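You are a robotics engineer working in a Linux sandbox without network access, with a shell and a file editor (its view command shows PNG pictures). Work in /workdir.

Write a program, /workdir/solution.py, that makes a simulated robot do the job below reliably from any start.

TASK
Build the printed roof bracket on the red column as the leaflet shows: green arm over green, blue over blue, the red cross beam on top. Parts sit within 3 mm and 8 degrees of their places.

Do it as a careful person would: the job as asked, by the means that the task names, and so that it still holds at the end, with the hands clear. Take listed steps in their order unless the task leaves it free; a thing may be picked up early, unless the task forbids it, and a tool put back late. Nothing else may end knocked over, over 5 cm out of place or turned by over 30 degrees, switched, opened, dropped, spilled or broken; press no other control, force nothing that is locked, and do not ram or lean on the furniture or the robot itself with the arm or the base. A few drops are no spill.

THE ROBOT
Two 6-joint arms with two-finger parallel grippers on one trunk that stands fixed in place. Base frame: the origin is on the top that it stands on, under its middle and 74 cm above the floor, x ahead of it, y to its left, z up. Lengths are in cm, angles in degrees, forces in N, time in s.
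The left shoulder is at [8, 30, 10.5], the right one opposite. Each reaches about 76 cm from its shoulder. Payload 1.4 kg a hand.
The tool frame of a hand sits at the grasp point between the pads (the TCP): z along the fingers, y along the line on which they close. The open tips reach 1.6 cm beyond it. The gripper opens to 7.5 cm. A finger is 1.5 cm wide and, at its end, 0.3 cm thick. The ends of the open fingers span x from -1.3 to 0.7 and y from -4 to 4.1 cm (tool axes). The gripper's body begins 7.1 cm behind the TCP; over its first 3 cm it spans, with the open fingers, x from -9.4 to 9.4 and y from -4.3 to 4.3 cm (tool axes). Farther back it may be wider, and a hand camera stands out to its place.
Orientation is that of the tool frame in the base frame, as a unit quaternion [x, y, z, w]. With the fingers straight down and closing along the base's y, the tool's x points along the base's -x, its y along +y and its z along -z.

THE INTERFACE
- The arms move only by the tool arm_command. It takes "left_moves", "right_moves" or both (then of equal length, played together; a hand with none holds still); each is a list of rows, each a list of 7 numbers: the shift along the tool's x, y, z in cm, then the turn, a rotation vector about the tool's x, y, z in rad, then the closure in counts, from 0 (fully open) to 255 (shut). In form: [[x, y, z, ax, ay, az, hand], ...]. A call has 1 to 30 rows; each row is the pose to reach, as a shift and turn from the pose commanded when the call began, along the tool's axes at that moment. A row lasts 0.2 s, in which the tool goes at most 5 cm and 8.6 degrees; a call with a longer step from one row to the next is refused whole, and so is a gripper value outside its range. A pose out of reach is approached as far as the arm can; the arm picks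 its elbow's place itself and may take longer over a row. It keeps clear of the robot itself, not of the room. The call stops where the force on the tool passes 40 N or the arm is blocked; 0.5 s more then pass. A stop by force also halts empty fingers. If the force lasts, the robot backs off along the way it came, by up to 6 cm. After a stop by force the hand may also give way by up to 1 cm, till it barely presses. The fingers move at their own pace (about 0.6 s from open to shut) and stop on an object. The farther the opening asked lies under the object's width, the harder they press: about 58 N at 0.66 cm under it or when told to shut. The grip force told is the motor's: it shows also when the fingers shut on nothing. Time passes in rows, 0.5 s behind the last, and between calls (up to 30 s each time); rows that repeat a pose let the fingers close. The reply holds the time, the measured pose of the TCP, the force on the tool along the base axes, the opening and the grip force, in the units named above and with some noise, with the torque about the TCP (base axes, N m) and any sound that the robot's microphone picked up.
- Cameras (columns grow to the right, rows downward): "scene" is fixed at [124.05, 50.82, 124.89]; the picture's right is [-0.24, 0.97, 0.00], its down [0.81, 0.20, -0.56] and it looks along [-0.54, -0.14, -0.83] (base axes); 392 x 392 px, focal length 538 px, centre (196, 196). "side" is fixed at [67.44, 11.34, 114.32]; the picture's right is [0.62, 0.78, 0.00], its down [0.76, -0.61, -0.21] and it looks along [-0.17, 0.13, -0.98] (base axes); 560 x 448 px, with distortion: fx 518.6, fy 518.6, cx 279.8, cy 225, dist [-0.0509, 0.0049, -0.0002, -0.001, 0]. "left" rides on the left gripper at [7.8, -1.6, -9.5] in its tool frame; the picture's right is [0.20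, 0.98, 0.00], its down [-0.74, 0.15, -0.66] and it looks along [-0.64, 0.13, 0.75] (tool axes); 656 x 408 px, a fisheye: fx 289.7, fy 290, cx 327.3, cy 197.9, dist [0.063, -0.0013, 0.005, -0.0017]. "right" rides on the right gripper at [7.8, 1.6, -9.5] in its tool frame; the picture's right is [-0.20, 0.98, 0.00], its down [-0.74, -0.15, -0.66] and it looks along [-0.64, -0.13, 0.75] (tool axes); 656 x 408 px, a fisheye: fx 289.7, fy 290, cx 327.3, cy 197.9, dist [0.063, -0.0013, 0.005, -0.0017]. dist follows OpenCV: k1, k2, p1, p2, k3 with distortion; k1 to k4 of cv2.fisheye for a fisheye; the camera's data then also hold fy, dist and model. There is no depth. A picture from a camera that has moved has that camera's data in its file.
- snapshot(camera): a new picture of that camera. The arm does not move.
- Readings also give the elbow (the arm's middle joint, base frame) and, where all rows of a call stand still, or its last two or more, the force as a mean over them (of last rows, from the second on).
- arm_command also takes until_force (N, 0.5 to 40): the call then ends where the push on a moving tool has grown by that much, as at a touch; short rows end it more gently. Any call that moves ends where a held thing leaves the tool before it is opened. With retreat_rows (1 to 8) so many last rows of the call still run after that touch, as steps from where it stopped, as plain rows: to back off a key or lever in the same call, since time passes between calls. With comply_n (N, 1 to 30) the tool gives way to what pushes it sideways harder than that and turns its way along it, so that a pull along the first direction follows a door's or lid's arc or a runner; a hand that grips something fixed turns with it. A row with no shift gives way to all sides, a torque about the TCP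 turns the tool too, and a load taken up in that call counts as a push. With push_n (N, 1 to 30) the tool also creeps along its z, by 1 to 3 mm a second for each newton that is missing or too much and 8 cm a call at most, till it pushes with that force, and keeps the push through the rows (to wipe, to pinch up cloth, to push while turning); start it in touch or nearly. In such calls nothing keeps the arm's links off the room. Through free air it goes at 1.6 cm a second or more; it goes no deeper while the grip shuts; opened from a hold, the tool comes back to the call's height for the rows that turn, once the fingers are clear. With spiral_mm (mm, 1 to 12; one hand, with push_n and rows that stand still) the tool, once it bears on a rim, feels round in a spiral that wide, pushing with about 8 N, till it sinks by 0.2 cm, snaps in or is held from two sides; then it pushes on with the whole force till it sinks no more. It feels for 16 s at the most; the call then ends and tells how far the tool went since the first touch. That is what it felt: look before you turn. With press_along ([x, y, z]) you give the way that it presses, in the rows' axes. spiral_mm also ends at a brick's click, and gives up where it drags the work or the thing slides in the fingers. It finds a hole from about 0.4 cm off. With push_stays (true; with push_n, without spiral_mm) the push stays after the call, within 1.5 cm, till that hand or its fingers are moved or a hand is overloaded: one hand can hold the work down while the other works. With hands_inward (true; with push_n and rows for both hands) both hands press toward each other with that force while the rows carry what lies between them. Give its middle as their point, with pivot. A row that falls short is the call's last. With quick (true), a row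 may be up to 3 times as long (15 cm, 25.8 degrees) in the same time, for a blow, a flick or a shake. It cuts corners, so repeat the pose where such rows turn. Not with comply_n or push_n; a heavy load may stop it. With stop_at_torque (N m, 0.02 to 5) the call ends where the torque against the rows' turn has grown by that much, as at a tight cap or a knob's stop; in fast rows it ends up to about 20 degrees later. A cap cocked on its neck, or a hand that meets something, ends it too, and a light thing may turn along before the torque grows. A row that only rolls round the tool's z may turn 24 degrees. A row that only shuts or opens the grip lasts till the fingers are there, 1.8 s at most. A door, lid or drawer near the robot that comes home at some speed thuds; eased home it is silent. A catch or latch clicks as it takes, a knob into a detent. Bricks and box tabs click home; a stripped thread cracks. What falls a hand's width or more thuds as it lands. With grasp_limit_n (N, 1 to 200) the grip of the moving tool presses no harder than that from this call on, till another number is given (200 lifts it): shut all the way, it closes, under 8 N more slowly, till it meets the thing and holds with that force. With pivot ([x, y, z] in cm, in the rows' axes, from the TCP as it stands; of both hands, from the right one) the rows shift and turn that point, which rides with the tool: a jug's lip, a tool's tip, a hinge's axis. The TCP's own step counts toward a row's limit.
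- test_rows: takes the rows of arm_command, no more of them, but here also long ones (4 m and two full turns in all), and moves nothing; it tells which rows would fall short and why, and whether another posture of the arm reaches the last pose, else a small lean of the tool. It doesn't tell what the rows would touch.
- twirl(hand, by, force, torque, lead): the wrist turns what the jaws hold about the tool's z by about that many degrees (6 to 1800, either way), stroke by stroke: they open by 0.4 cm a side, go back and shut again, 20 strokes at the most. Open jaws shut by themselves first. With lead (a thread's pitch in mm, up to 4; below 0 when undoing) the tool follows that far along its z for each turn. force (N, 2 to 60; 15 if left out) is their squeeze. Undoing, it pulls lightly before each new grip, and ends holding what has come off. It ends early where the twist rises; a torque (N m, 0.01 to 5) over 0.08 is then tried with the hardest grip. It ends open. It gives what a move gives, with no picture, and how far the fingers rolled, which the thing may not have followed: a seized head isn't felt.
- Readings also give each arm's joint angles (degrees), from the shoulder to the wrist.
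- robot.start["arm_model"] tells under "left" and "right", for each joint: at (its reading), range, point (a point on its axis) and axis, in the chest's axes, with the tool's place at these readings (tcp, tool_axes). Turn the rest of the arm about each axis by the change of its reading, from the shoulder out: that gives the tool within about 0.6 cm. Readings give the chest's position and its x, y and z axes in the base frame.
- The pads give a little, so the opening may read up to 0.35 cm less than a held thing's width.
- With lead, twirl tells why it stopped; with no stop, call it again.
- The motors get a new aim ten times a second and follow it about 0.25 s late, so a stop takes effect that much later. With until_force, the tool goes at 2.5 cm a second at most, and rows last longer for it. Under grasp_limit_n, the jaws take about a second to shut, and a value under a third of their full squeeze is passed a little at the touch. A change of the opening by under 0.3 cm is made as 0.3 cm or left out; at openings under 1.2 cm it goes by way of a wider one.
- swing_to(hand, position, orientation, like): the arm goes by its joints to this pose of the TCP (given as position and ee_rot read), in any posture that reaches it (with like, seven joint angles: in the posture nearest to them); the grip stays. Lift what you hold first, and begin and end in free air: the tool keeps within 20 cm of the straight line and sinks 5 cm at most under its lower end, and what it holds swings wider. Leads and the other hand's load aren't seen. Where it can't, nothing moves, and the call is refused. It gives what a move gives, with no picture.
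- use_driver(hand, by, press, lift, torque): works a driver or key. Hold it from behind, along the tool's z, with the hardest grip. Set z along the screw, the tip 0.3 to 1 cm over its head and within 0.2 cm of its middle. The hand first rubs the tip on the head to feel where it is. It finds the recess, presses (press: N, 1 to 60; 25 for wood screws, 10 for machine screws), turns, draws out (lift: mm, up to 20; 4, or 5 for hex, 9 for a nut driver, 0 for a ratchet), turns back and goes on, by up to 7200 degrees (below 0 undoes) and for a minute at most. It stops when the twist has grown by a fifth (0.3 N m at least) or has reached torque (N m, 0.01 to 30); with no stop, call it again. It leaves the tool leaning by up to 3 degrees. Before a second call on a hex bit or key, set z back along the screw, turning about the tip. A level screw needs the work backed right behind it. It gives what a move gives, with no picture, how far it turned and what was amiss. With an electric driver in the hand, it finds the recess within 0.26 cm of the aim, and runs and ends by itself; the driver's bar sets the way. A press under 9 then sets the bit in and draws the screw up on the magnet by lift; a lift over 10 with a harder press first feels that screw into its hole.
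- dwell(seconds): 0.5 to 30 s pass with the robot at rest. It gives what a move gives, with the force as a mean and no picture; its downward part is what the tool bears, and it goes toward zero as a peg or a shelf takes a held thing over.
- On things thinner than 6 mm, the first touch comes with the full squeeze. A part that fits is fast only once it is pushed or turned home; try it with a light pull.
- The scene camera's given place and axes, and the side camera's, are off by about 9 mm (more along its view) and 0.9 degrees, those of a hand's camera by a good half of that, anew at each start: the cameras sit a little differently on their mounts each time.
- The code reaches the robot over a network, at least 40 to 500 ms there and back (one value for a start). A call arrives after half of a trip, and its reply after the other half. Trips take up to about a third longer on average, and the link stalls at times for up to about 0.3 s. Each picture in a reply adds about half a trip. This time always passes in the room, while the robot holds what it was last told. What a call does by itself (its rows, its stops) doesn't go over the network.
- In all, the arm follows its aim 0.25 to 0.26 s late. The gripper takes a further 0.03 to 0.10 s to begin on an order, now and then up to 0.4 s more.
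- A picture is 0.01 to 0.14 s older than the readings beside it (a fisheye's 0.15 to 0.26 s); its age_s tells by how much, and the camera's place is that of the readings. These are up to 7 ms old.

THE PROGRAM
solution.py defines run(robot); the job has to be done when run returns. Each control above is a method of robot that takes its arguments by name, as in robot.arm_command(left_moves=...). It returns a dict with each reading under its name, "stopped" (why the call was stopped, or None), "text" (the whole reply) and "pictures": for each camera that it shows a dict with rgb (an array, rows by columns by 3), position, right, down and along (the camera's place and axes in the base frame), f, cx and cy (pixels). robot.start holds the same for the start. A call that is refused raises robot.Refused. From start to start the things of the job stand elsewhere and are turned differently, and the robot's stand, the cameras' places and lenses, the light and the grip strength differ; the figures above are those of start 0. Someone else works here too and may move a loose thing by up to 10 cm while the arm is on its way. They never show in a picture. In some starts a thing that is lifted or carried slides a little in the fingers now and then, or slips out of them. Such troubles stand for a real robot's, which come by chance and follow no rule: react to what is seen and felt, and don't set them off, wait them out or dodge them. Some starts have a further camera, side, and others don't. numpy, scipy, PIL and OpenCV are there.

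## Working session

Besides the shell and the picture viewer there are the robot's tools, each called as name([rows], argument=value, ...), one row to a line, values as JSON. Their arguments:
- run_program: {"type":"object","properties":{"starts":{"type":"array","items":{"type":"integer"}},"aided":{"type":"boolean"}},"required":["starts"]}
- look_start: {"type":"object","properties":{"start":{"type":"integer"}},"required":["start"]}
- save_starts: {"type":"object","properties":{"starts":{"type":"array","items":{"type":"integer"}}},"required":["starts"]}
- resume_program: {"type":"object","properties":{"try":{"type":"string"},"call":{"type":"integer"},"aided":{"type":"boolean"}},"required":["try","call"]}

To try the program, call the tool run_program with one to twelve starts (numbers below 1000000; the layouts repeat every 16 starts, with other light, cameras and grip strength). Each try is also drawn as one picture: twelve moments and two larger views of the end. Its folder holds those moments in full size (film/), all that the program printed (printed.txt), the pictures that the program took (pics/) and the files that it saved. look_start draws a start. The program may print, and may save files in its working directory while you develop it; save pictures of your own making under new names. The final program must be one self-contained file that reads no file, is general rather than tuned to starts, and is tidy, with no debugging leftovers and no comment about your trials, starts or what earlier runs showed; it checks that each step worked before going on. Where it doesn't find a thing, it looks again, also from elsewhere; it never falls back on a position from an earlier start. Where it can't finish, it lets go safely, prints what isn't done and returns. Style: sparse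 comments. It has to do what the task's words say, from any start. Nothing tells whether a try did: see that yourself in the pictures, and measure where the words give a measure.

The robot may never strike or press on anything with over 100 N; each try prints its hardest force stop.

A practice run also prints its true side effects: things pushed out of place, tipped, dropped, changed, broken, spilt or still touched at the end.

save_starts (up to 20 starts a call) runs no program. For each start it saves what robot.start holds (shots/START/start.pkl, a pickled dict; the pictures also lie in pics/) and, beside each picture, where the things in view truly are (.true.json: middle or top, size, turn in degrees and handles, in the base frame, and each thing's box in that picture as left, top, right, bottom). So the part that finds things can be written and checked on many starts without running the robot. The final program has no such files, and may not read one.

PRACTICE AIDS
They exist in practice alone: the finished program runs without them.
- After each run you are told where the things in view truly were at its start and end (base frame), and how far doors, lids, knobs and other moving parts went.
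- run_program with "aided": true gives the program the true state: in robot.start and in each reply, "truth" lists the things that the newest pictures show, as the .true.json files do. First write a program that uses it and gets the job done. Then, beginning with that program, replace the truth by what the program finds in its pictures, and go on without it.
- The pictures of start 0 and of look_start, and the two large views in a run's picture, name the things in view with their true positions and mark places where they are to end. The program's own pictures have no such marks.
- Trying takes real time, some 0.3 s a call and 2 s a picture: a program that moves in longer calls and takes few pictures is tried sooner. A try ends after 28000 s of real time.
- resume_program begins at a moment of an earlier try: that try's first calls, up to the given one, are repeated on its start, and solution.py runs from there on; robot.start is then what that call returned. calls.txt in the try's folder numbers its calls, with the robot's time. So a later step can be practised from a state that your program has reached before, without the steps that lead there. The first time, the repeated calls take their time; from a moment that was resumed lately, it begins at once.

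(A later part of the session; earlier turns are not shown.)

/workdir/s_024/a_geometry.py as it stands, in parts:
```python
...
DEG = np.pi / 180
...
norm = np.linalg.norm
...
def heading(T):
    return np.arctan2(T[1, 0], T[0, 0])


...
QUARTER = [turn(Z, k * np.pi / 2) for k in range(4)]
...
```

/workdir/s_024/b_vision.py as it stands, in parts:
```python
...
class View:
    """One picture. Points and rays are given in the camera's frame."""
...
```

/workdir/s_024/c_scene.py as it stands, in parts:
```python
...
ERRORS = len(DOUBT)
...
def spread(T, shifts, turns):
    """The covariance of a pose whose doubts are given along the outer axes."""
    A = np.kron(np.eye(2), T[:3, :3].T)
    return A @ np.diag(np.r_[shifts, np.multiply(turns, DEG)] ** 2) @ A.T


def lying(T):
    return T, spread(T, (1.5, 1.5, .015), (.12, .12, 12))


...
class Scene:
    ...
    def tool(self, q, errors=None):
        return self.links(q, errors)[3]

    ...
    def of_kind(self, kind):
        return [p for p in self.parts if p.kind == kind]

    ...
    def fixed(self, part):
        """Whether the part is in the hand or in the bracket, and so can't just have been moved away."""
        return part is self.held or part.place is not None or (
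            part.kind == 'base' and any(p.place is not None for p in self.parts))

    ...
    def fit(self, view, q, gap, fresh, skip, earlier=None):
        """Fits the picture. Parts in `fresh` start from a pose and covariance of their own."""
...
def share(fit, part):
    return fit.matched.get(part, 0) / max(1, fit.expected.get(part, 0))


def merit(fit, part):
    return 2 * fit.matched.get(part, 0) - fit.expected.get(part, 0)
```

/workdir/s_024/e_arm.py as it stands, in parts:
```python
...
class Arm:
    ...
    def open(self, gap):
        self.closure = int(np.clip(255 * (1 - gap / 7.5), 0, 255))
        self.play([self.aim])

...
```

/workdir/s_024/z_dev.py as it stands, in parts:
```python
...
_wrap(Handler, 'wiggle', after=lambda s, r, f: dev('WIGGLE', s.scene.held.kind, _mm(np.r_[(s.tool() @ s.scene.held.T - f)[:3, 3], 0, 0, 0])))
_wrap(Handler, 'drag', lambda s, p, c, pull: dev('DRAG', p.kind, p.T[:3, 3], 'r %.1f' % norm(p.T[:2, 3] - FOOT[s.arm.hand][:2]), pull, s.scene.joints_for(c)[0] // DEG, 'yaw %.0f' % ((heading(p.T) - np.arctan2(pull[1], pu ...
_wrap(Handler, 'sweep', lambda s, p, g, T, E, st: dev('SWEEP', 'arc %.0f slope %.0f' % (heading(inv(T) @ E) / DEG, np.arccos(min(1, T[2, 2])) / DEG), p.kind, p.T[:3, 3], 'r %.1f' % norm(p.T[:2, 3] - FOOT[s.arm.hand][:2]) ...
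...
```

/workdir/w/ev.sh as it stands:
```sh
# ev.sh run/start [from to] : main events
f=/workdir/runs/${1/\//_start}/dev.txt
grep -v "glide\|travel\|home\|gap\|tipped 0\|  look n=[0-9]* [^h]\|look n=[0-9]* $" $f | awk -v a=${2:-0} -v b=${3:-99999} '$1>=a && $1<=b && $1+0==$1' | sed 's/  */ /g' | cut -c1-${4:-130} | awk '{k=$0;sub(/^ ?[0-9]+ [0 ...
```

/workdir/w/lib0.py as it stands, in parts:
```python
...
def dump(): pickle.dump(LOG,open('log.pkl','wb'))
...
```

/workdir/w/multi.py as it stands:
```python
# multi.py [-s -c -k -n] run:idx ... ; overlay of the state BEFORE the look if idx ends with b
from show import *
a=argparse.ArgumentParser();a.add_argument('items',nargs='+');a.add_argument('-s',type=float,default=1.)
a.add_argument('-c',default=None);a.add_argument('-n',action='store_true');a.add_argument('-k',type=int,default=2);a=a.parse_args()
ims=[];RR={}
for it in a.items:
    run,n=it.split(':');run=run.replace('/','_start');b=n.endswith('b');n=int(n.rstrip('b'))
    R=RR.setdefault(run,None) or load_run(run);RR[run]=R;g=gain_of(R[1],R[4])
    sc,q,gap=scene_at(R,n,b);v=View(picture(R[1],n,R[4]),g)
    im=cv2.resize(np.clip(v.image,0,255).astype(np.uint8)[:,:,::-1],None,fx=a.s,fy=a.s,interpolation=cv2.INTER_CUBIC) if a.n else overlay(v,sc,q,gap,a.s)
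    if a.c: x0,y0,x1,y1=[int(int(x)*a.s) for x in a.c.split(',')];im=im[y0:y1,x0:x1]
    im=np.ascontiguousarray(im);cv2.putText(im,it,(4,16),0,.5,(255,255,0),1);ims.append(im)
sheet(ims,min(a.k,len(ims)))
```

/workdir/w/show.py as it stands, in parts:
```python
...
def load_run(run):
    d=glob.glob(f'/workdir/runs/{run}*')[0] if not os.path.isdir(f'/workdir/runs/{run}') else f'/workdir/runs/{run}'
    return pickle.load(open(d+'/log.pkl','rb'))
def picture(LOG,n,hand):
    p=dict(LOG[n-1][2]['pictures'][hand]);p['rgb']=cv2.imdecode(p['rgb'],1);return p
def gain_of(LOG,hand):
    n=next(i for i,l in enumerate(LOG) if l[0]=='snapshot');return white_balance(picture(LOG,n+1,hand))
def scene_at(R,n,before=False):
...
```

run_program(starts=[40,41,38,42,43,44,47,51], aided=true)

```text
start 40: the program ran to its end; ended at 1156 s after 639 calls; force stops 0; side effects: none; picture: runs/024_start40/film.png
truly, at the start (base frame, cm): column base middle [45.3, 28.1, 4.1], turned 40.0 degrees; cap block middle [17.8, 0.7, 1.5], turned -75.0 degrees; short green arm middle [29.8, -8.1, 1.6], turned 120.0 degrees; short blue arm middle [40.5, 6.4, 1.6], turned 47.0 degrees; bearing block middle [30.8, 25.0, 1.1], turned 73.0 degrees; bearing block middle [34.4, -2.4, 1.1], turned 96.0 degrees; bearing block middle [44.8, 2.0, 1.1], turned 88.0 degrees; bearing block middle [34.7, 7.4, 1.1], turned -115.0 degrees; long green arm middle [16.4, 17.8, 1.6], turned 69.0 degrees; long blue arm middle [31.7, 14.2, 1.6], turned 45.0 degrees; bearing block middle [49.6, 13.2, 1.1], turned -144.0 degrees; bearing block middle [74.3, 36.3, 1.1], turned 124.0 degrees; bearing block middle [55.0, 11.2, 1.1], turned 31.0 degrees; bearing block middle [64.5, 23.8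, 1.1], turned 97.0 degrees; cross beam middle [61.9, 49.9, 1.0], turned 48.0 degrees; leaflet middle [28.2, 52.8, 13.3], turned 47.0 degrees
truly, at the end (base frame, cm): column base middle [45.3, 28.1, 4.1], turned 40.0 degrees; cap block middle [45.3, 28.1, 8.7], turned 131.0 degrees; short green arm middle [45.4, 28.1, 10.6], turned -139.0 degrees; short blue arm middle [45.3, 28.1, 10.6], turned -49.0 degrees; bearing block middle [49.0, 31.2, 12.5], turned -139.0 degrees; bearing block middle [51.0, 21.4, 16.0], turned 130.0 degrees; bearing block middle [52.1, 33.8, 16.0], turned -140.0 degrees; bearing block middle [48.4, 24.5, 12.5], turned 130.0 degrees; long green arm middle [45.4, 28.1, 14.1], turned -140.0 degrees; long blue arm middle [45.3, 28.1, 14.1], turned -50.0 degrees; bearing block middle [39.6, 34.8, 16.0], turned 130.0 degrees; bearing block middle [41.7, 25.0, 12.5], turned -140.0 degrees; bearing block middle [38.7, 22.5, 16.0], turned 40.0 degrees; bearing block middle [42.2, 31.7, 12.5], turned -50.0 degrees; cross beam middle [45.3, 28.1, 17.2], turned 40.0 degrees; leaflet middle [28.2, 52.8, 13.3], turned 47.0 degrees
the long blue arm does not go in
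the bracket stands
calls 639 looks 109 sim 1156 cpu 121 real 1548

start 41: the program ran to its end; ended at 1205 s after 766 calls; force stops 0; side effects: none; picture: runs/024_start41/film.png
truly, at the start (base frame, cm): column base middle [48.1, 30.7, 4.1], turned 40.0 degrees; cap block middle [15.2, 6.0, 1.5], turned 108.0 degrees; short green arm middle [28.8, 31.0, 1.6], turned -130.0 degrees; short blue arm middle [16.2, 22.0, 1.6], turned -147.0 degrees; bearing block middle [50.5, 5.6, 1.1], turned -130.0 degrees; bearing block middle [26.7, -3.6, 1.1], turned -51.0 degrees; bearing block middle [43.9, -1.5, 1.1], turned -61.0 degrees; bearing block middle [37.4, -3.1, 1.1], turned -180.0 degrees; long green arm middle [25.8, 19.4, 1.6], turned 45.0 degrees; long blue arm middle [32.1, 9.8, 1.6], turned -171.0 degrees; bearing block middle [55.2, 19.6, 1.1], turned 9.0 degrees; bearing block middle [43.0, 15.8, 1.1], turned -132.0 degrees; bearing block middle [69.9, 25.9, 1.1], turned -162.0 degrees; bearing block middle [81.0, 38.5, 1.1], turned -174.0 degrees; cross beam middle [63.4, 50.3, 1.0], turned -28.0 degrees; leaflet middle [28.6, 54.3, 13.3], turned 50.0 degrees
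truly, at the end (base frame, cm): column base middle [48.1, 30.7, 4.1], turned 40.0 degrees; cap block middle [48.1, 30.7, 8.7], turned -50.0 degrees; short green arm middle [48.1, 30.7, 10.6], turned -140.0 degrees; short blue arm middle [48.1, 30.7, 10.6], turned 130.0 degrees; bearing block middle [41.5, 25.1, 16.0], turned -140.0 degrees; bearing block middle [44.5, 27.6, 12.5], turned 40.0 degrees; bearing block middle [42.6, 37.4, 16.0], turned -50.0 degrees; bearing block middle [53.9, 23.9, 16.0], turned -51.0 degrees; long green arm middle [48.2, 30.7, 14.1], turned 40.0 degrees; long blue arm middle [48.2, 30.7, 14.1], turned 130.0 degrees; bearing block middle [45.0, 34.4, 12.5], turned 130.0 degrees; bearing block middle [51.8, 33.8, 12.5], turned -140.0 degrees; bearing block middle [51.2, 27.1, 12.5], turned 130.0 degrees; bearing block middle [55.0, 36.4, 16.0], turned -140.0 degrees; cross beam middle [48.2, 30.7, 17.2], turned -50.0 degrees; leaflet middle [28.6, 54.3, 13.3], turned 50.0 degrees
the cross beam does not show where it was
the bracket stands
calls 766 looks 133 sim 1205 cpu 145 real 1664

start 38: the program ran to its end; ended at 1000 s after 666 calls; force stops 0; side effects: none; picture: runs/024_start38/film.png
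truly, at the start (base frame, cm): column base middle [44.9, 39.4, 4.1], turned 23.0 degrees; cap block middle [18.8, -0.9, 1.5], turned 164.0 degrees; short green arm middle [33.1, 17.9, 1.6], turned 36.0 degrees; short blue arm middle [34.0, 10.4, 1.6], turned -142.0 degrees; bearing block middle [43.9, 12.4, 1.1], turned 46.0 degrees; bearing block middle [62.3, 22.1, 1.1], turned 17.0 degrees; bearing block middle [51.0, 19.9, 1.1], turned -152.0 degrees; bearing block middle [33.6, 31.6, 1.1], turned 60.0 degrees; long green arm middle [16.4, 24.0, 1.6], turned -145.0 degrees; long blue arm middle [26.8, 19.2, 1.6], turned 40.0 degrees; bearing block middle [63.4, 31.6, 1.1], turned 39.0 degrees; bearing block middle [64.0, 41.0, 1.1], turned 103.0 degrees; bearing block middle [70.9, 34.2, 1.1], turned 105.0 degrees; bearing block middle [54.5, 29.1, 1.1], turned 177.0 degrees; cross beam middle [71.9, 61.2, 1.0], turned 27.0 degrees; leaflet middle [26.5, 60.6, 13.3], turned 51.0 degrees
truly, at the end (base frame, cm): column base middle [44.9, 39.4, 4.1], turned 23.0 degrees; cap block middle [44.9, 39.3, 8.7], turned -66.0 degrees; short green arm middle [44.9, 39.3, 10.6], turned 24.0 degrees; short blue arm middle [44.9, 39.3, 10.6], turned 114.0 degrees; bearing block middle [43.0, 43.7, 12.5], turned 113.0 degrees; bearing block middle [36.8, 35.8, 16.0], turned 23.0 degrees; bearing block middle [48.3, 31.3, 16.0], turned -67.0 degrees; bearing block middle [40.5, 37.5, 12.5], turned 24.0 degrees; long green arm middle [44.9, 39.4, 14.1], turned -156.0 degrees; long blue arm middle [44.9, 39.4, 14.1], turned -67.0 degrees; bearing block middle [52.9, 42.9, 16.0], turned 23.0 degrees; bearing block middle [46.8, 34.9, 12.5], turned 113.0 degrees; bearing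 block middle [41.3, 47.5, 16.0], turned 113.0 degrees; bearing block middle [49.3, 41.3, 12.5], turned -156.0 degrees; cross beam middle [44.8, 39.3, 17.2], turned 23.0 degrees; leaflet middle [26.5, 60.6, 13.3], turned 51.0 degrees
stopped in row 8 (left hand): the held thing left the tool; the commanded pose is now the measured one
the cross beam slipped out of the fingers
the bracket stands
calls 666 looks 116 sim 1000 cpu 104 real 1362

start 42: the program ran to its end; ended at 1072 s after 617 calls; force stops 0; side effects: none; picture: runs/024_start42/film.png
truly, at the start (base frame, cm): column base middle [47.6, -33.8, 4.1], turned -142.0 degrees; cap block middle [2.0, -15.3, 1.5], turned 150.0 degrees; short green arm middle [29.3, -41.5, 1.6], turned -35.0 degrees; short blue arm middle [24.9, -31.7, 1.6], turned 35.0 degrees; bearing block middle [23.3, -46.5, 1.1], turned -150.0 degrees; bearing block middle [33.7, -37.8, 1.1], turned 4.0 degrees; bearing block middle [52.5, -48.8, 1.1], turned 173.0 degrees; bearing block middle [33.6, -59.6, 1.1], turned 34.0 degrees; long green arm middle [34.4, -13.4, 1.6], turned -36.0 degrees; long blue arm middle [18.1, -14.2, 1.6], turned -73.0 degrees; bearing block middle [15.1, -33.4, 1.1], turned 36.0 degrees; bearing block middle [41.2, -52.4, 1.1], turned 10.0 degrees; bearing block middle [33.0, -51.9, 1.1], turned 168.0 degrees; bearing block middle [43.4, -66.2, 1.1], turned -102.0 degrees; cross beam middle [66.2, -63.1, 1.0], turned 68.0 degrees
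truly, at the end (base frame, cm): column base middle [47.6, -33.8, 4.1], turned -142.0 degrees; cap block middle [47.6, -33.8, 8.7], turned 38.0 degrees; short green arm middle [47.7, -33.8, 10.6], turned 38.0 degrees; short blue arm middle [47.7, -33.8, 10.6], turned -52.0 degrees; bearing block middle [50.6, -37.6, 12.5], turned 128.0 degrees; bearing block middle [44.7, -30.1, 12.5], turned 128.0 degrees; bearing block middle [43.9, -36.7, 12.5], turned -142.0 degrees; bearing block middle [51.4, -30.9, 12.5], turned 38.0 degrees; long green arm middle [47.7, -33.7, 14.1], turned 38.0 degrees; long blue arm middle [47.7, -33.8, 14.1], turned 128.0 degrees; bearing block middle [40.7, -39.1, 16.0], turned 38.0 degrees; bearing block middle [42.3, -26.8, 16.0], turned -52.0 degrees; bearing block middle [54.7, -28.4, 16.0], turned -142.0 degrees; bearing block middle [53.0, -40.7, 16.0], turned -52.0 degrees; cross beam middle [47.7, -33.7, 17.2], turned 128.0 degrees; leaflet middle [61.3, -14.0, 13.3], turned -50.0 degrees
the block does not go in
right hand out of reach, approached as far as the arm can
right hand out of reach, approached as far as the arm can
the cross beam does not show where it was
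the cross beam does not go in
the bracket stands
calls 617 looks 107 sim 1072 cpu 87 real 1498

start 43: the program ran to its end; ended at 840 s after 549 calls; force stops 0; side effects: none; picture: runs/024_start43/film.png
truly, at the start (base frame, cm): column base middle [35.7, -30.5, 4.1], turned -38.0 degrees; cap block middle [15.6, -32.1, 1.5], turned 138.0 degrees; short green arm middle [42.7, -18.8, 1.6], turned -64.0 degrees; short blue arm middle [2.5, -17.8, 1.6], turned -141.0 degrees; bearing block middle [12.0, -15.4, 1.1], turned -142.0 degrees; bearing block middle [21.3, -40.6, 1.1], turned -120.0 degrees; bearing block middle [28.4, -39.5, 1.1], turned -43.0 degrees; bearing block middle [19.3, -20.0, 1.1], turned -79.0 degrees; long green arm middle [29.4, -5.7, 1.6], turned -41.0 degrees; long blue arm middle [22.6, -15.6, 1.6], turned -45.0 degrees; bearing block middle [30.7, -54.0, 1.1], turned 103.0 degrees; bearing block middle [42.6, -62.7, 1.1], turned 135.0 degrees; bearing block middle [25.2, -44.3, 1.1], turned 28.0 degrees; bearing block middle [47.1, -70.5, 1.1], turned -174.0 degrees; cross beam middle [51.6, -45.3, 1.0], turned 0.0 degrees; leaflet middle [49.0, -3.8, 13.3], turned -46.0 degrees
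truly, at the end (base frame, cm): column base middle [35.7, -30.5, 4.1], turned -38.0 degrees; cap block middle [35.7, -30.5, 8.7], turned -38.0 degrees; short green arm middle [35.7, -30.5, 10.6], turned -128.0 degrees; short blue arm middle [35.7, -30.5, 10.6], turned 142.0 degrees; bearing block middle [39.4, -33.5, 12.4], turned 142.0 degrees; bearing block middle [28.8, -25.2, 16.0], turned 142.0 degrees; bearing block middle [38.6, -26.8, 12.5], turned 52.0 degrees; bearing block middle [32.8, -34.3, 12.5], turned -128.0 degrees; long green arm middle [35.7, -30.6, 14.1], turned -128.0 degrees; long blue arm middle [35.7, -30.6, 14.1], turned -38.0 degrees; bearing block middle [31.9, -27.6, 12.5], turned 142.0 degrees; bearing block middle [42.7, -36.0, 16.0], turned 142.0 degrees; bearing block middle [41.1, -23.7, 16.0], turned 52.0 degrees; bearing block middle [30.3, -37.6, 16.0], turned -128.0 degrees; cross beam middle [35.7, -30.6, 17.2], turned 52.0 degrees; leaflet middle [49.0, -3.8, 13.3], turned -46.0 degrees
the long green arm does not show where it was
the bracket stands
calls 549 looks 99 sim 840 cpu 94 real 1183

start 44: the program ran to its end; ended at 2405 s after 1390 calls; force stops 0; side effects: none; picture: runs/024_start44/film.png
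truly, at the start (base frame, cm): column base middle [46.8, 33.9, 4.1], turned 40.0 degrees; cap block middle [24.8, 5.9, 1.5], turned 131.0 degrees; short green arm middle [30.5, -5.2, 1.6], turned 15.0 degrees; short blue arm middle [34.1, 15.8, 1.6], turned -134.0 degrees; bearing block middle [45.3, 9.7, 1.1], turned 162.0 degrees; bearing block middle [39.8, 6.6, 1.1], turned 60.0 degrees; bearing block middle [51.2, 12.0, 1.1], turned 166.0 degrees; bearing block middle [56.5, 17.4, 1.1], turned -17.0 degrees; long green arm middle [20.7, 25.5, 1.6], turned 66.0 degrees; long blue arm middle [30.9, 21.3, 1.6], turned 47.0 degrees; bearing block middle [43.9, 18.3, 1.1], turned 125.0 degrees; bearing block middle [62.7, 27.9, 1.1], turned -170.0 degrees; bearing block middle [50.4, 18.9, 1.1], turned 40.0 degrees; bearing block middle [72.4, 35.7, 1.1], turned -42.0 degrees; cross beam middle [59.4, 51.6, 1.0], turned 90.0 degrees; leaflet middle [24.8, 55.9, 13.3], turned 41.0 degrees
truly, at the end (base frame, cm): column base middle [46.8, 33.9, 4.1], turned 40.0 degrees; cap block middle [46.9, 33.9, 8.7], turned -50.0 degrees; short green arm middle [46.9, 33.9, 10.6], turned 40.0 degrees; short blue arm middle [46.9, 33.9, 10.6], turned 130.0 degrees; bearing block middle [43.3, 30.9, 12.5], turned -140.0 degrees; bearing block middle [50.6, 37.0, 12.5], turned -140.0 degrees; bearing block middle [41.4, 40.7, 16.0], turned 130.0 degrees; bearing block middle [40.3, 28.2, 16.1], turned 40.0 degrees; long green arm middle [47.0, 33.9, 14.1], turned 40.0 degrees; long blue arm middle [47.0, 33.9, 14.1], turned -50.0 degrees; bearing block middle [50.0, 30.2, 12.5], turned 130.0 degrees; bearing block middle [53.8, 39.6, 16.0], turned -137.0 degrees; bearing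 block middle [52.6, 27.1, 16.0], turned 39.0 degrees; bearing block middle [43.9, 37.6, 12.5], turned 130.0 degrees; cross beam middle [33.8, 15.8, 1.0], turned -76.0 degrees
the cross beam does not go in
the cross beam does not go in
the cross beam does not go in
the cross beam does not go in
the cross beam does not go in
the cross beam does not go in
the cross beam does not go in
the cross beam does not go in
the cross beam does not go in
the cross beam does not go in
the cross beam does not go in
the cross beam does not go in
the cross beam does not go in
the cross beam does not go in
the cross beam does not go in
the cross beam does not go in
the cross beam does not go in
the cross beam does not go in
the cross beam does not go in
the cross beam does not go in
the cross beam does not go in
the cross beam does not go in
the cross beam does not go in
the cross beam does not go in
the cross beam does not go in
giving up: too many setbacks
not built in: cross beam
calls 1390 looks 205 sim 2405 cpu 203 real 4259

start 47: the program ran to its end; ended at 1239 s after 723 calls; force stops 0; side effects: none; picture: runs/024_start47/film.png
truly, at the start (base frame, cm): column base middle [49.2, 29.6, 4.1], turned 38.0 degrees; cap block middle [24.5, 13.6, 1.5], turned -30.0 degrees; short green arm middle [34.1, -8.9, 1.6], turned -105.0 degrees; short blue arm middle [19.9, 3.1, 1.6], turned 172.0 degrees; bearing block middle [45.3, 2.9, 1.1], turned 39.0 degrees; bearing block middle [42.1, 8.7, 1.1], turned -38.0 degrees; bearing block middle [50.0, 7.7, 1.1], turned 151.0 degrees; bearing block middle [46.6, 13.6, 1.1], turned -173.0 degrees; long green arm middle [22.4, 27.5, 1.6], turned -125.0 degrees; long blue arm middle [37.3, 12.1, 1.6],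 turned -130.0 degrees; bearing block middle [42.7, 45.3, 1.1], turned -132.0 degrees; bearing block middle [67.3, 25.9, 1.1], turned -50.0 degrees; bearing block middle [64.3, 21.2, 1.1], turned -103.0 degrees; bearing block middle [71.3, 29.7, 1.1], turned -103.0 degrees; cross beam middle [67.4, 53.4, 1.0], turned -79.0 degrees; leaflet middle [28.2, 54.1, 13.3], turned 44.0 degrees
truly, at the end (base frame, cm): column base middle [49.2, 29.6, 4.1], turned 38.0 degrees; cap block middle [49.2, 29.6, 8.7], turned 127.0 degrees; short green arm middle [49.2, 29.6, 10.6], turned 38.0 degrees; short blue arm middle [49.2, 29.6, 10.6], turned 128.0 degrees; bearing block middle [52.1, 25.9, 12.5], turned -52.0 degrees; bearing block middle [56.2, 35.0, 16.0], turned -142.0 degrees; bearing block middle [43.8, 36.6, 16.0], turned 128.0 degrees; bearing block middle [54.6, 22.7, 16.0], turned 128.0 degrees; long green arm middle [49.2, 29.6, 14.1], turned -142.0 degrees; long blue arm middle [49.2, 29.6, 14.1], turned 128.0 degrees; bearing block middle [42.3, 24.2, 16.0], turned -142.0 degrees; bearing block middle [46.2, 33.5, 12.5], turned -53.0 degrees; bearing block middle [53.0, 32.6, 12.5], turned 38.0 degrees; bearing block middle [45.4, 26.7, 12.5], turned -142.0 degrees; cross beam middle [49.2, 29.6, 17.2], turned -52.0 degrees; leaflet middle [28.2, 54.1, 13.3], turned 44.0 degrees
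the short blue arm does not show where it was
the cross beam does not go in
the bracket stands
calls 723 looks 124 sim 1239 cpu 149 real 1730

start 51: the program ran to its end; ended at 1077 s after 617 calls; force stops 0; side effects: none; picture: runs/024_start51/film.png
truly, at the start (base frame, cm): column base middle [32.6, -34.5, 4.1], turned -47.0 degrees; cap block middle [-0.1, -12.4, 1.5], turned 157.0 degrees; short green arm middle [23.7, -0.2, 1.6], turned -146.0 degrees; short blue arm middle [18.1, -19.3, 1.6], turned -47.0 degrees; bearing block middle [24.1, -9.7, 1.1], turned -109.0 degrees; bearing block middle [18.6, -29.7, 1.1], turned -48.0 degrees; bearing block middle [21.1, -40.2, 1.1], turned 172.0 degrees; bearing block middle [24.9, -52.0, 1.1], turned -94.0 degrees; long green arm middle [36.1, -18.8, 1.6], turned -40.0 degrees; long blue arm middle [22.5, -17.3, 1.6], turned -44.0 degrees; bearing block middle [15.5, -35.1, 1.1], turned -132.0 degrees; bearing block middle [56.2, -70.0, 1.1], turned -151.0 degrees; bearing block middle [38.9, -60.8, 1.1], turned 108.0 degrees; bearing block middle [31.7, -55.2, 1.1], turned 79.0 degrees; cross beam middle [52.6, -47.3, 1.0], turned 9.0 degrees; leaflet middle [56.5, -10.9, 13.3], turned -43.0 degrees
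truly, at the end (base frame, cm): column base middle [32.6, -34.5, 4.1], turned -47.0 degrees; cap block middle [32.7, -34.5, 8.7], turned -47.0 degrees; short green arm middle [32.7, -34.5, 10.6], turned -136.0 degrees; short blue arm middle [32.7, -34.5, 10.6], turned -46.0 degrees; bearing block middle [39.1, -28.5, 16.0], turned -137.0 degrees; bearing block middle [36.2, -31.2, 12.5], turned 44.0 degrees; bearing block middle [36.0, -38.0, 12.4], turned 134.0 degrees; bearing block middle [26.4, -40.6, 16.0], turned -136.0 degrees; long green arm middle [32.8, -34.5, 14.1], turned 43.0 degrees; long blue arm middle [32.8, -34.6, 14.1], turned -46.0 degrees; bearing block middle [29.4, -31.0, 12.5], turned -46.0 degrees; bearing block middle [26.7, -28.2, 16.0], turned -46.0 degrees; bearing block middle [29.3, -37.8, 12.5], turned -136.0 degrees; bearing block middle [38.8, -40.9, 16.0], turned 133.0 degrees; cross beam middle [32.8, -34.5, 17.2], turned -46.0 degrees; leaflet middle [56.5, -10.9, 13.3], turned -43.0 degrees
the long blue arm does not go in
the bracket stands
calls 617 looks 105 sim 1077 cpu 93 real 1489
```

```bash
cd /workdir/w; ls ../runs/024_start44; bash ev.sh 024/44 0 640 | grep -v "held 0.9\|held 1.0" | head -70
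```

```text
calls.txt
dev.txt
film
film.png
log.pkl
pics
printed.txt
solution.py
 31 70.0 PICK 0.8 block [50.74 19.53 -0.02] grasp [-0.49 0. 2.04] lean 8 [-15. 48. 58. 66. -8. -36.]
 44 96.8 PUT [17.96 -0.77 0. ] tilt 0
 47 100.8 look n=15 held 0.62/73 [2.2 0.5 -1.0 0.4 -1.9 0.2] B:0.62/73
 54 112.8 PICK 0.8 block [62.9 28.73 0. ] grasp [-0.7 0. 2.06] lean 30 [-3. 54. 50. 45. 4. 10.]
 69 141.2 PUT [12.66 10.59 0. ] tilt 0
 79 159.2 PICK cross beam [59.34 52.67 -0.01] grasp [-8.28 0. 1.76] lean 45 [ 31. 31. 97. 10. -23. -24.]
 92 189.4 SWEEP arc 0 slope 10 block [72.51 36.71 -0.03] r 66.8 [-9.91 -1.31 0. ] [-1. 58. 46. 29. -4. 12.]
 101 211.0 look n=15 held 0.75/217 [0.3 0.4 -0.6 -0.0 0.1 0.2] B:0.64/44 B:0.69/29 B:0.60/30 B:0.64/28
 101 211.0 SWEPT True (0.6363636363636364, 44) [62.62 35.8 -0.03] r 56.9
 101 211.0 PUT [60.7 55.64 0. ] tilt 0
 111 229.3 PICK cross beam [60.8 55.79 0. ] grasp [-9.7 0. 2.26] lean 30 [26. 39. 77. 33. -6. -8.]
 124 264.6 SWEEP arc 0 slope 10 block [62.5 35.86 -0.04] r 56.8 [-2.5 -4.33 0. ] [ 14. 56. 48. 44. -29. -38.]
 133 285.0 SWEPT True (0.8636363636363636, 44) [60.41 31.46 -0.03] r 54.4
 133 285.0 PUT [60.3 52.34 0. ] tilt 0
 143 302.2 PICK 0.8 block [60.4 31.47 -0.04] grasp [0. 0. 2.46] lean -30 [ -12. 62. 42. 69. 27. -101.]
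 156 328.4 PUT [30.42 36.65 0. ] tilt 0
 167 348.8 PICK cap [25.07 6.31 0. ] grasp [-1.03 0. 2.67] lean 15 [-53. 10. 114. 53. -19. -86.]
 181 376.0 PUT [46.88 34.7 7.24] tilt 0
 194 398.5 PLACED 0 cap [-0.1 0.3 0.2 -0.0 -0.1 0.0] goal [-0.0 -0.0 0.0 0.0 -0.0 -0.0] (1.0, 115)
 194 398.5 PICK short green arm [30.86 -4.7 -0.01] grasp [-5.57 0. 2.12] lean 15 [-61. 32. 85. 58. 10. 75.]
 209 425.1 PUT [46.86 34.71 9.06] tilt 0
 212 429.9 look n=15 held 0.83/29 [-0.3 0.1 0.3 0.0 0.6 0.3]
 216 436.4 look n=15 held 0.89/27 [-0.5 0.2 0.3 0.1 0.8 0.4]
 224 448.4 PLACED 1 short green arm [0.6 0.9 0.3 0.4 -0.6 0.2] goal [-1.4 0.3 0.3 0.0 -0.0 0.3] (0.9565217391304348, 92)
 224 448.4 PICK short blue arm [34.21 16.36 0.01] grasp [-4.69 0. 2.3 ] lean -7 [-47. 12. 117. 51. 4. -88.]
 235 472.2 PUT [46.89 34.83 9.06] tilt 0
 251 499.9 tipped -0.00
 258 509.6 PLACED 2 short blue arm [-0.3 0.1 0.5 0.5 -0.1 0.6] goal [0.2 -0.0 0.5 0.0 -0.0 0.4] (1.0, 81)
 258 509.6 PICK block [40.05 7.24 -0. ] grasp [ 0.64 -0. 2.14] lean 22 [-30. 33. 83. 63. -26. -91.]
 271 537.0 PUT [50.55 37.82 11.5 ] tilt 0
 290 565.4 PLACED 3 block [-0.2 -0.1 0.8 0.4 -0.4 -0.1] goal [-0.3 0.4 0.9 0.0 -0.0 0.7] (0.9692307692307692, 65)
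 290 565.4 PICK block [44.06 18.98 -0.01] grasp [ 0.7 -0. 2.06] lean 30 [-12. 18. 109. 29. -23. -40.]
 302 588.4 PUT [50.06 31.05 11.46] tilt 0
 323 615.8 PLACED 6 block [0.6 0.7 0.4 -0.2 0.3 0.6] goal [0.7 0.8 0.3 0.0 -0.0 1.1] (0.987012987012987, 77)
 323 615.8 PICK block [30.32 36.62 0.01] grasp [-0.21 0. 2.43] lean -15 [ 27. 18. 112. 61. -12. 39.]
 336 640.2 PUT [43.7 38.27 11.51] tilt 0
 355 665.9 PLACED 4 block [0.3 0.6 0.3 0.1 -0.0 0.9] goal [0.1 0.7 0.3 -0.0 -0.0 0.7] (0.9861111111111112, 72)
 355 665.9 PICK block [45.5 10.33 -0. ] grasp [ 0.57 -0. 1.97] lean 15 [-27. 36. 81. 48. -2. 7.]
 366 689.1 PUT [43.24 31.58 11.47] tilt 0
 384 713.5 PLACED 5 block [1.1 0.5 0.0 -0.5 0.3 0.6] goal [1.0 0.5 0.0 -0.0 -0.0 0.5] (0.9594594594594594, 74)
 384 713.5 PICK long green arm [20.65 25.98 0. ] grasp [-2.14 0. 2.04] lean 23 [-31. -23. 146. 58. 19. 96.]
 398 736.7 PUT [46.87 34.71 12.68] tilt 0
 422 768.8 PLACED 7 long green arm [-0.6 1.0 0.3 0.4 -0.3 1.1] goal [-1.1 0.3 0.2 0.0 0.0 1.0] (0.9770114942528736, 87)
 422 768.8 PICK long blue arm [30.92 21.83 0. ] grasp [-8.9 0. 2.05] lean -22 [-62. 7. 129. 50. 17. -70.]
 436 794.7 PUT [46.84 34.82 12.68] tilt 0
 465 839.9 PLACED 8 long blue arm [0.6 -0.3 0.4 0.1 -0.1 0.3] goal [0.5 -0.1 0.4 0.0 -0.0 0.9] (0.9895833333333334, 96)
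 465 839.9 PICK block [12.73 10.53 0. ] grasp [0. 0.11 2.45] lean -37 [-29. -13. 157. 35. -42. 90.]
 476 861.3 PUT [53.53 40.51 15.07] tilt 0
 498 892.5 PLACED 9 block [0.9 0.4 0.6 0.3 -0.1 0.7] goal [1.1 0.4 0.6 -0.0 0.0 0.2] (1.0, 72)
 498 892.5 PICK block [17.9 -0.68 -0.02] grasp [-0.74 0. 1.96] lean 38 [-61. -2. 135. 13. -26. -30.]
 510 917.2 PUT [52.64 28.11 15.11] tilt 0
 513 922.0 look n=15 held 0.79/73 [0.5 0.3 -1.4 0.2 -3.5 0.2]
 517 928.4 look n=15 held 0.78/69 [0.5 0.3 -1.5 0.3 -3.6 0.3]
 531 945.8 PLACED 12 block [0.2 1.9 0.1 0.0 0.1 0.2] goal [0.2 1.9 0.1 0.0 0.0 0.8] (0.7191011235955056, 89)
 531 945.8 PICK block [51.43 12.7 -0. ] grasp [ 0.78 -0. 1.86] lean 45 [-23. 24. 109. 1. 3. 6.]
 546 969.7 PUT [41.17 41.41 15.14] tilt 0
 560 994.9 WIGGLE block [1.4 0.1 -0.6 0.0 0.0 0.0]
 563 998.6 PLACED 10 block [-0.8 -1.6 0.6 -0.3 -0.4 1.3] goal [-0.7 -1.3 0.6 0.0 -0.0 -0.4] (0.9215686274509803, 51)
 563 998.6 PICK block [56.71 18.21 0.01] grasp [ 0.64 -0. 2.14] lean 23 [-13. 48. 60. 48. -4. -4.]
 577 1023.3 PUT [40.16 29.18 15.11] tilt 0
 598 1051.5 PLACED 11 block [-0.3 0.5 -0.0 -0.2 -0.1 -0.9] goal [0.2 0.5 -0.0 -0.0 0.0 0.1] (0.971830985915493, 71)
 598 1051.5 PICK cross beam [60.35 52.26 -0.02] grasp [-3.7 0. 1.96] lean 30 [ 24. 51. 56. 43. -12. -18.]
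 610 1072.3 PUT [46.9 34.81 16.29] tilt 0
 625 1102.6 WIGGLE cross beam [3.2 -0.1 5.0 0.0 0.0 0.0]
 625 1102.6 SETBACK the cross beam does not go in
 626 1104.8 PUT [46.79 34.79 16.28] tilt 0
```

```bash
cd /workdir/w && cat redo.py | head -30; cat > u12.py <<'E'
# rivals for the block nearest to a point over the looks
from show import *
R=load_run(sys.argv[1].replace('/','_start'));st,LOG,ST,leaf,h=R;g=gain_of(LOG,h)
pts=np.array(eval(sys.argv[2]));a,b=int(sys.argv[3]),int(sys.argv[4])
for n,*_ in ST:
    if not a<=n<=b: continue
    sc,q,gap=scene_at(R,n);sc.cov[:ERRORS,:ERRORS]*=1e-3;v=View(picture(LOG,n,h),g)
    c=[p for p in sc.of_kind('block') if norm((sc.tool(q)@p.T if p is sc.held else p.T)[:2,3]-pts,axis=1).min()<2]
    if not c: continue
    p=c[0];out=[]
    for k in (0,1):
        T=p.T@QUARTER[k];f=sc.fit(v,q,gap,{p:(T,spread(T,(.2,.2,.1),(1,1,3))) if sc.fixed(p) else lying(T)},{'finger'});out.append('%d/%d'%(f.matched.get(p,0),f.expected.get(p,0)))
    if out[0][-2:]!='/0': print(n,'H' if p is sc.held else '','yaw %.0f'%(heading(p.T)/DEG%180),*out,end=' | ')
E
python u12.py 024/44 "[[50.7,19.5],[18,-.7],[52.6,28.1]]" 0 640; python multi.py -s 2 -c 200,40,500,260 024/44:35 024/44:47 024/44:502 024/44:531
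```

```text
# redo.py run:idx ... : observe again from the state before, print shares, draw
from show import *
ims=[];RR={}
for it in sys.argv[1:]:
    run,n=it.split(':');run=run.replace('/','_start');n=int(n)
    R=RR.get(run) or load_run(run);RR[run]=R;g=gain_of(R[1],R[4])
    sc,q,gap=scene_at(R,n,True);v=View(picture(R[1],n,R[4]),g);sc.cov[:ERRORS,:ERRORS]/=100
    post=scene_at(R,n)[0]
    if post.held and not sc.held: sc=post;sc.cov[:ERRORS,:ERRORS]/=100
    seen=sc.observe(v,q,gap,search=False)
    print(it,' '.join('%s%s:%.2f/%d'%(p.kind[0],'H'*(p is sc.held),*x) for p,x in seen.items() if x[1]>=15 and p.kind=='block'))
    im=np.ascontiguousarray(overlay(v,sc,q,gap,2)[180:520,460:860]);cv2.putText(im,it,(4,16),0,.5,(255,255,0),1);ims.append(im)
sheet(ims,4)
4  yaw 130 19/27 20/27 | 6  yaw 130 14/26 16/27 | 10  yaw 130 21/28 18/26 | 12  yaw 130 9/12 11/12 | 22  yaw 130 17/25 22/27 | 24  yaw 38 17/21 15/20 | 27  yaw 40 50/55 38/56 | 31  yaw 130 24/24 23/23 | 36  yaw 130 49/73 69/70 | 40  yaw 130 71/104 88/101 | 47 H yaw 0 49/73 72/72 | 54  yaw 83 51/76 75/75 | 72  yaw 83 34/49 36/48 | 79  yaw 83 30/49 35/48 | 172  yaw 83 37/51 48/51 | 176  yaw 83 25/26 26/27 | 199  yaw 83 36/54 52/52 | 204  yaw 83 60/99 81/92 | 258  yaw 83 6/7 6/7 | 263  yaw 83 27/35 26/37 | 339  yaw 83 7/20 17/21 | 355  yaw 83 14/21 17/21 | 440  yaw 83 13/21 19/20 | 444  yaw 83 15/20 18/20 | 465  yaw 83 15/21 19/21 | 469  yaw 83 40/59 56/57 | 473  yaw 83 28/34 34/34 | 479  yaw 83 15/18 17/19 | 483  yaw 83 12/17 15/18 | 498  yaw 83 11/18 16/19 | 503  yaw 83 56/81 68/80 | 507  yaw 83 71/95 73/90 | 513 H yaw 0 55/71 65/73 | 517 H yaw 0 55/70 66/71 | 531  yaw 130 65/90 81/87 | 535  yaw 130 3/3 7/8 | 549  yaw 130 4/4 6/6 | 553  yaw 130 8/9 11/11 | 563  yaw 130 22/29 26/30 | 580  yaw 130 36/49 51/51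 | 584  yaw 130 31/36 47/47 | 598  yaw 130 36/49 49/50 | 613  yaw 130 44/60 62/62 | 617  yaw 130 38/47 41/42 | 629  yaw 130 41/58 59/59 | 633  yaw 130 35/47 36/38 | Traceback (most recent call last):
  File "/workdir/w/multi.py", line 9, in <module>
    sc,q,gap=scene_at(R,n,b);v=View(picture(R[1],n,R[4]),g)
                                    ~~~~~~~^^^^^^^^^^^^^
  File "/workdir/w/show.py", line 8, in picture
    p=dict(LOG[n-1][2]['pictures'][hand]);p['rgb']=cv2.imdecode(p['rgb'],1);return p
           ~~~~~~~~~~~~~~~~~~~~~~~^^^^^^
KeyError: 'left'
```

View /workdir/w/a.png

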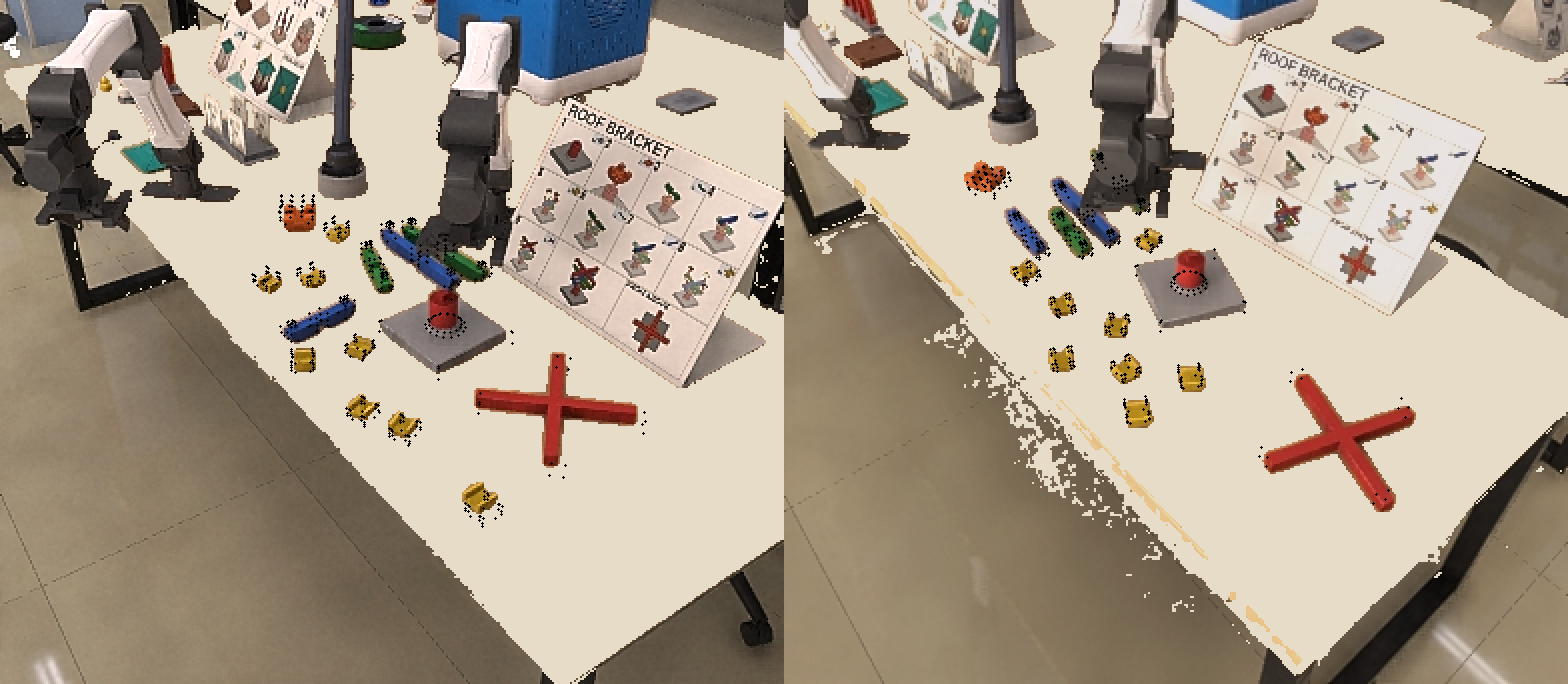

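```bash
cd /workdir/w && cat > u13.py <<'E'
# vote statistics: believed turn minus rival
from show import *
out=[]
for run in sys.argv[2:]:
    R=load_run(run.replace('/','_start'));st,LOG,ST,leaf,h=R;g=gain_of(LOG,h)
    for n,*_ in ST:
        sc,q,gap=scene_at(R,n);sc.cov[:ERRORS,:ERRORS]*=1e-3;v=View(picture(LOG,n,h),g)
        tr=[x for x in LOG[n-1][2].get('truth') or [] if x['name']=='bearing block']
        B=sc.of_kind('block')
        if not B or not tr: continue
        now,then=(sc.fit(v,q,gap,{p:(p.T@Q,spread(p.T@Q,(.2,.2,.1),(1,1,3)) if sc.fixed(p) else spread(p.T@Q,(.3,.3,.02),(.2,.2,5))) for p in B},{'finger'}) for Q in QUARTER[:2])
        top=max([p.place for p in sc.parts if p.place is not None],default=-1)
        for p in B:
            if now.expected.get(p,0)<15: continue
            T=sc.tool(q)@p.T if p is sc.held else p.T;t=min(tr,key=lambda x:norm(np.array(x['centre'])-T[:3,3]))
            if norm(np.array(t['centre'])-T[:3,3])>3: continue
            right=abs((heading(T)/DEG-t['yaw']+90)%180-90)<45
            cat='held' if p is sc.held else 'loose' if p.place is None else 'covered' if top>(6 if p.place<7 else 12) else 'open'
            out.append((run,n,cat,right,merit(now,p)-merit(then,p),share(now,p),share(then,p),now.expected[p]))
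pickle.dump(out,open(sys.argv[1],'wb'))
E
export OMP_NUM_THREADS=1 OPENBLAS_NUM_THREADS=1
(timeout 550 python u13.py v0.pkl 024/40 024/41 024/38 024/42 & sleep 4; timeout 550 python u13.py v1.pkl 024/43 024/44 024/47 024/51; wait)
python - <<'E'
import pickle,numpy as np
o=pickle.load(open('v0.pkl','rb'))+pickle.load(open('v1.pkl','rb'))
for cat in ('loose','held','open','covered'):
  for lo,hi in ((15,30),(30,55),(55,999)):
    v=np.array([x[4]*(1 if x[3] else -1) for x in o if x[2]==cat and max(x[5:7])>.7 and lo<=x[7]<hi])
    if len(v): print(cat,lo,len(v),np.percentile(v,[0,1,5,25,50,95]).round(0),'wrong believed',sum(not x[3] for x in o if x[2]==cat and lo<=x[7]<hi))
E
```

```text
loose 15 651 [-11.  -8.  -3.   4.   8.  16.] wrong believed 38
loose 30 566 [-8. -3.  4. 11. 15. 30.] wrong believed 12
loose 55 324 [ 2. 11. 18. 30. 37. 58.] wrong believed 7
held 30 26 [10. 10. 12. 21. 28. 40.] wrong believed 0
held 55 127 [ 2.  7. 15. 28. 33. 46.] wrong believed 3
open 15 113 [-6. -3. -0.  5.  9. 22.] wrong believed 1
open 30 283 [-4. -1.  5. 13. 18. 33.] wrong believed 30
open 55 162 [-13.   0.  19.  30.  36.  56.] wrong believed 24
covered 15 258 [-12.  -6.  -4.   2.   7.  17.] wrong believed 0
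covered 30 228 [-6.  3.  6. 14. 17. 24.] wrong believed 0
covered 55 14 [11. 12. 16. 23. 28. 39.] wrong believed 0
```

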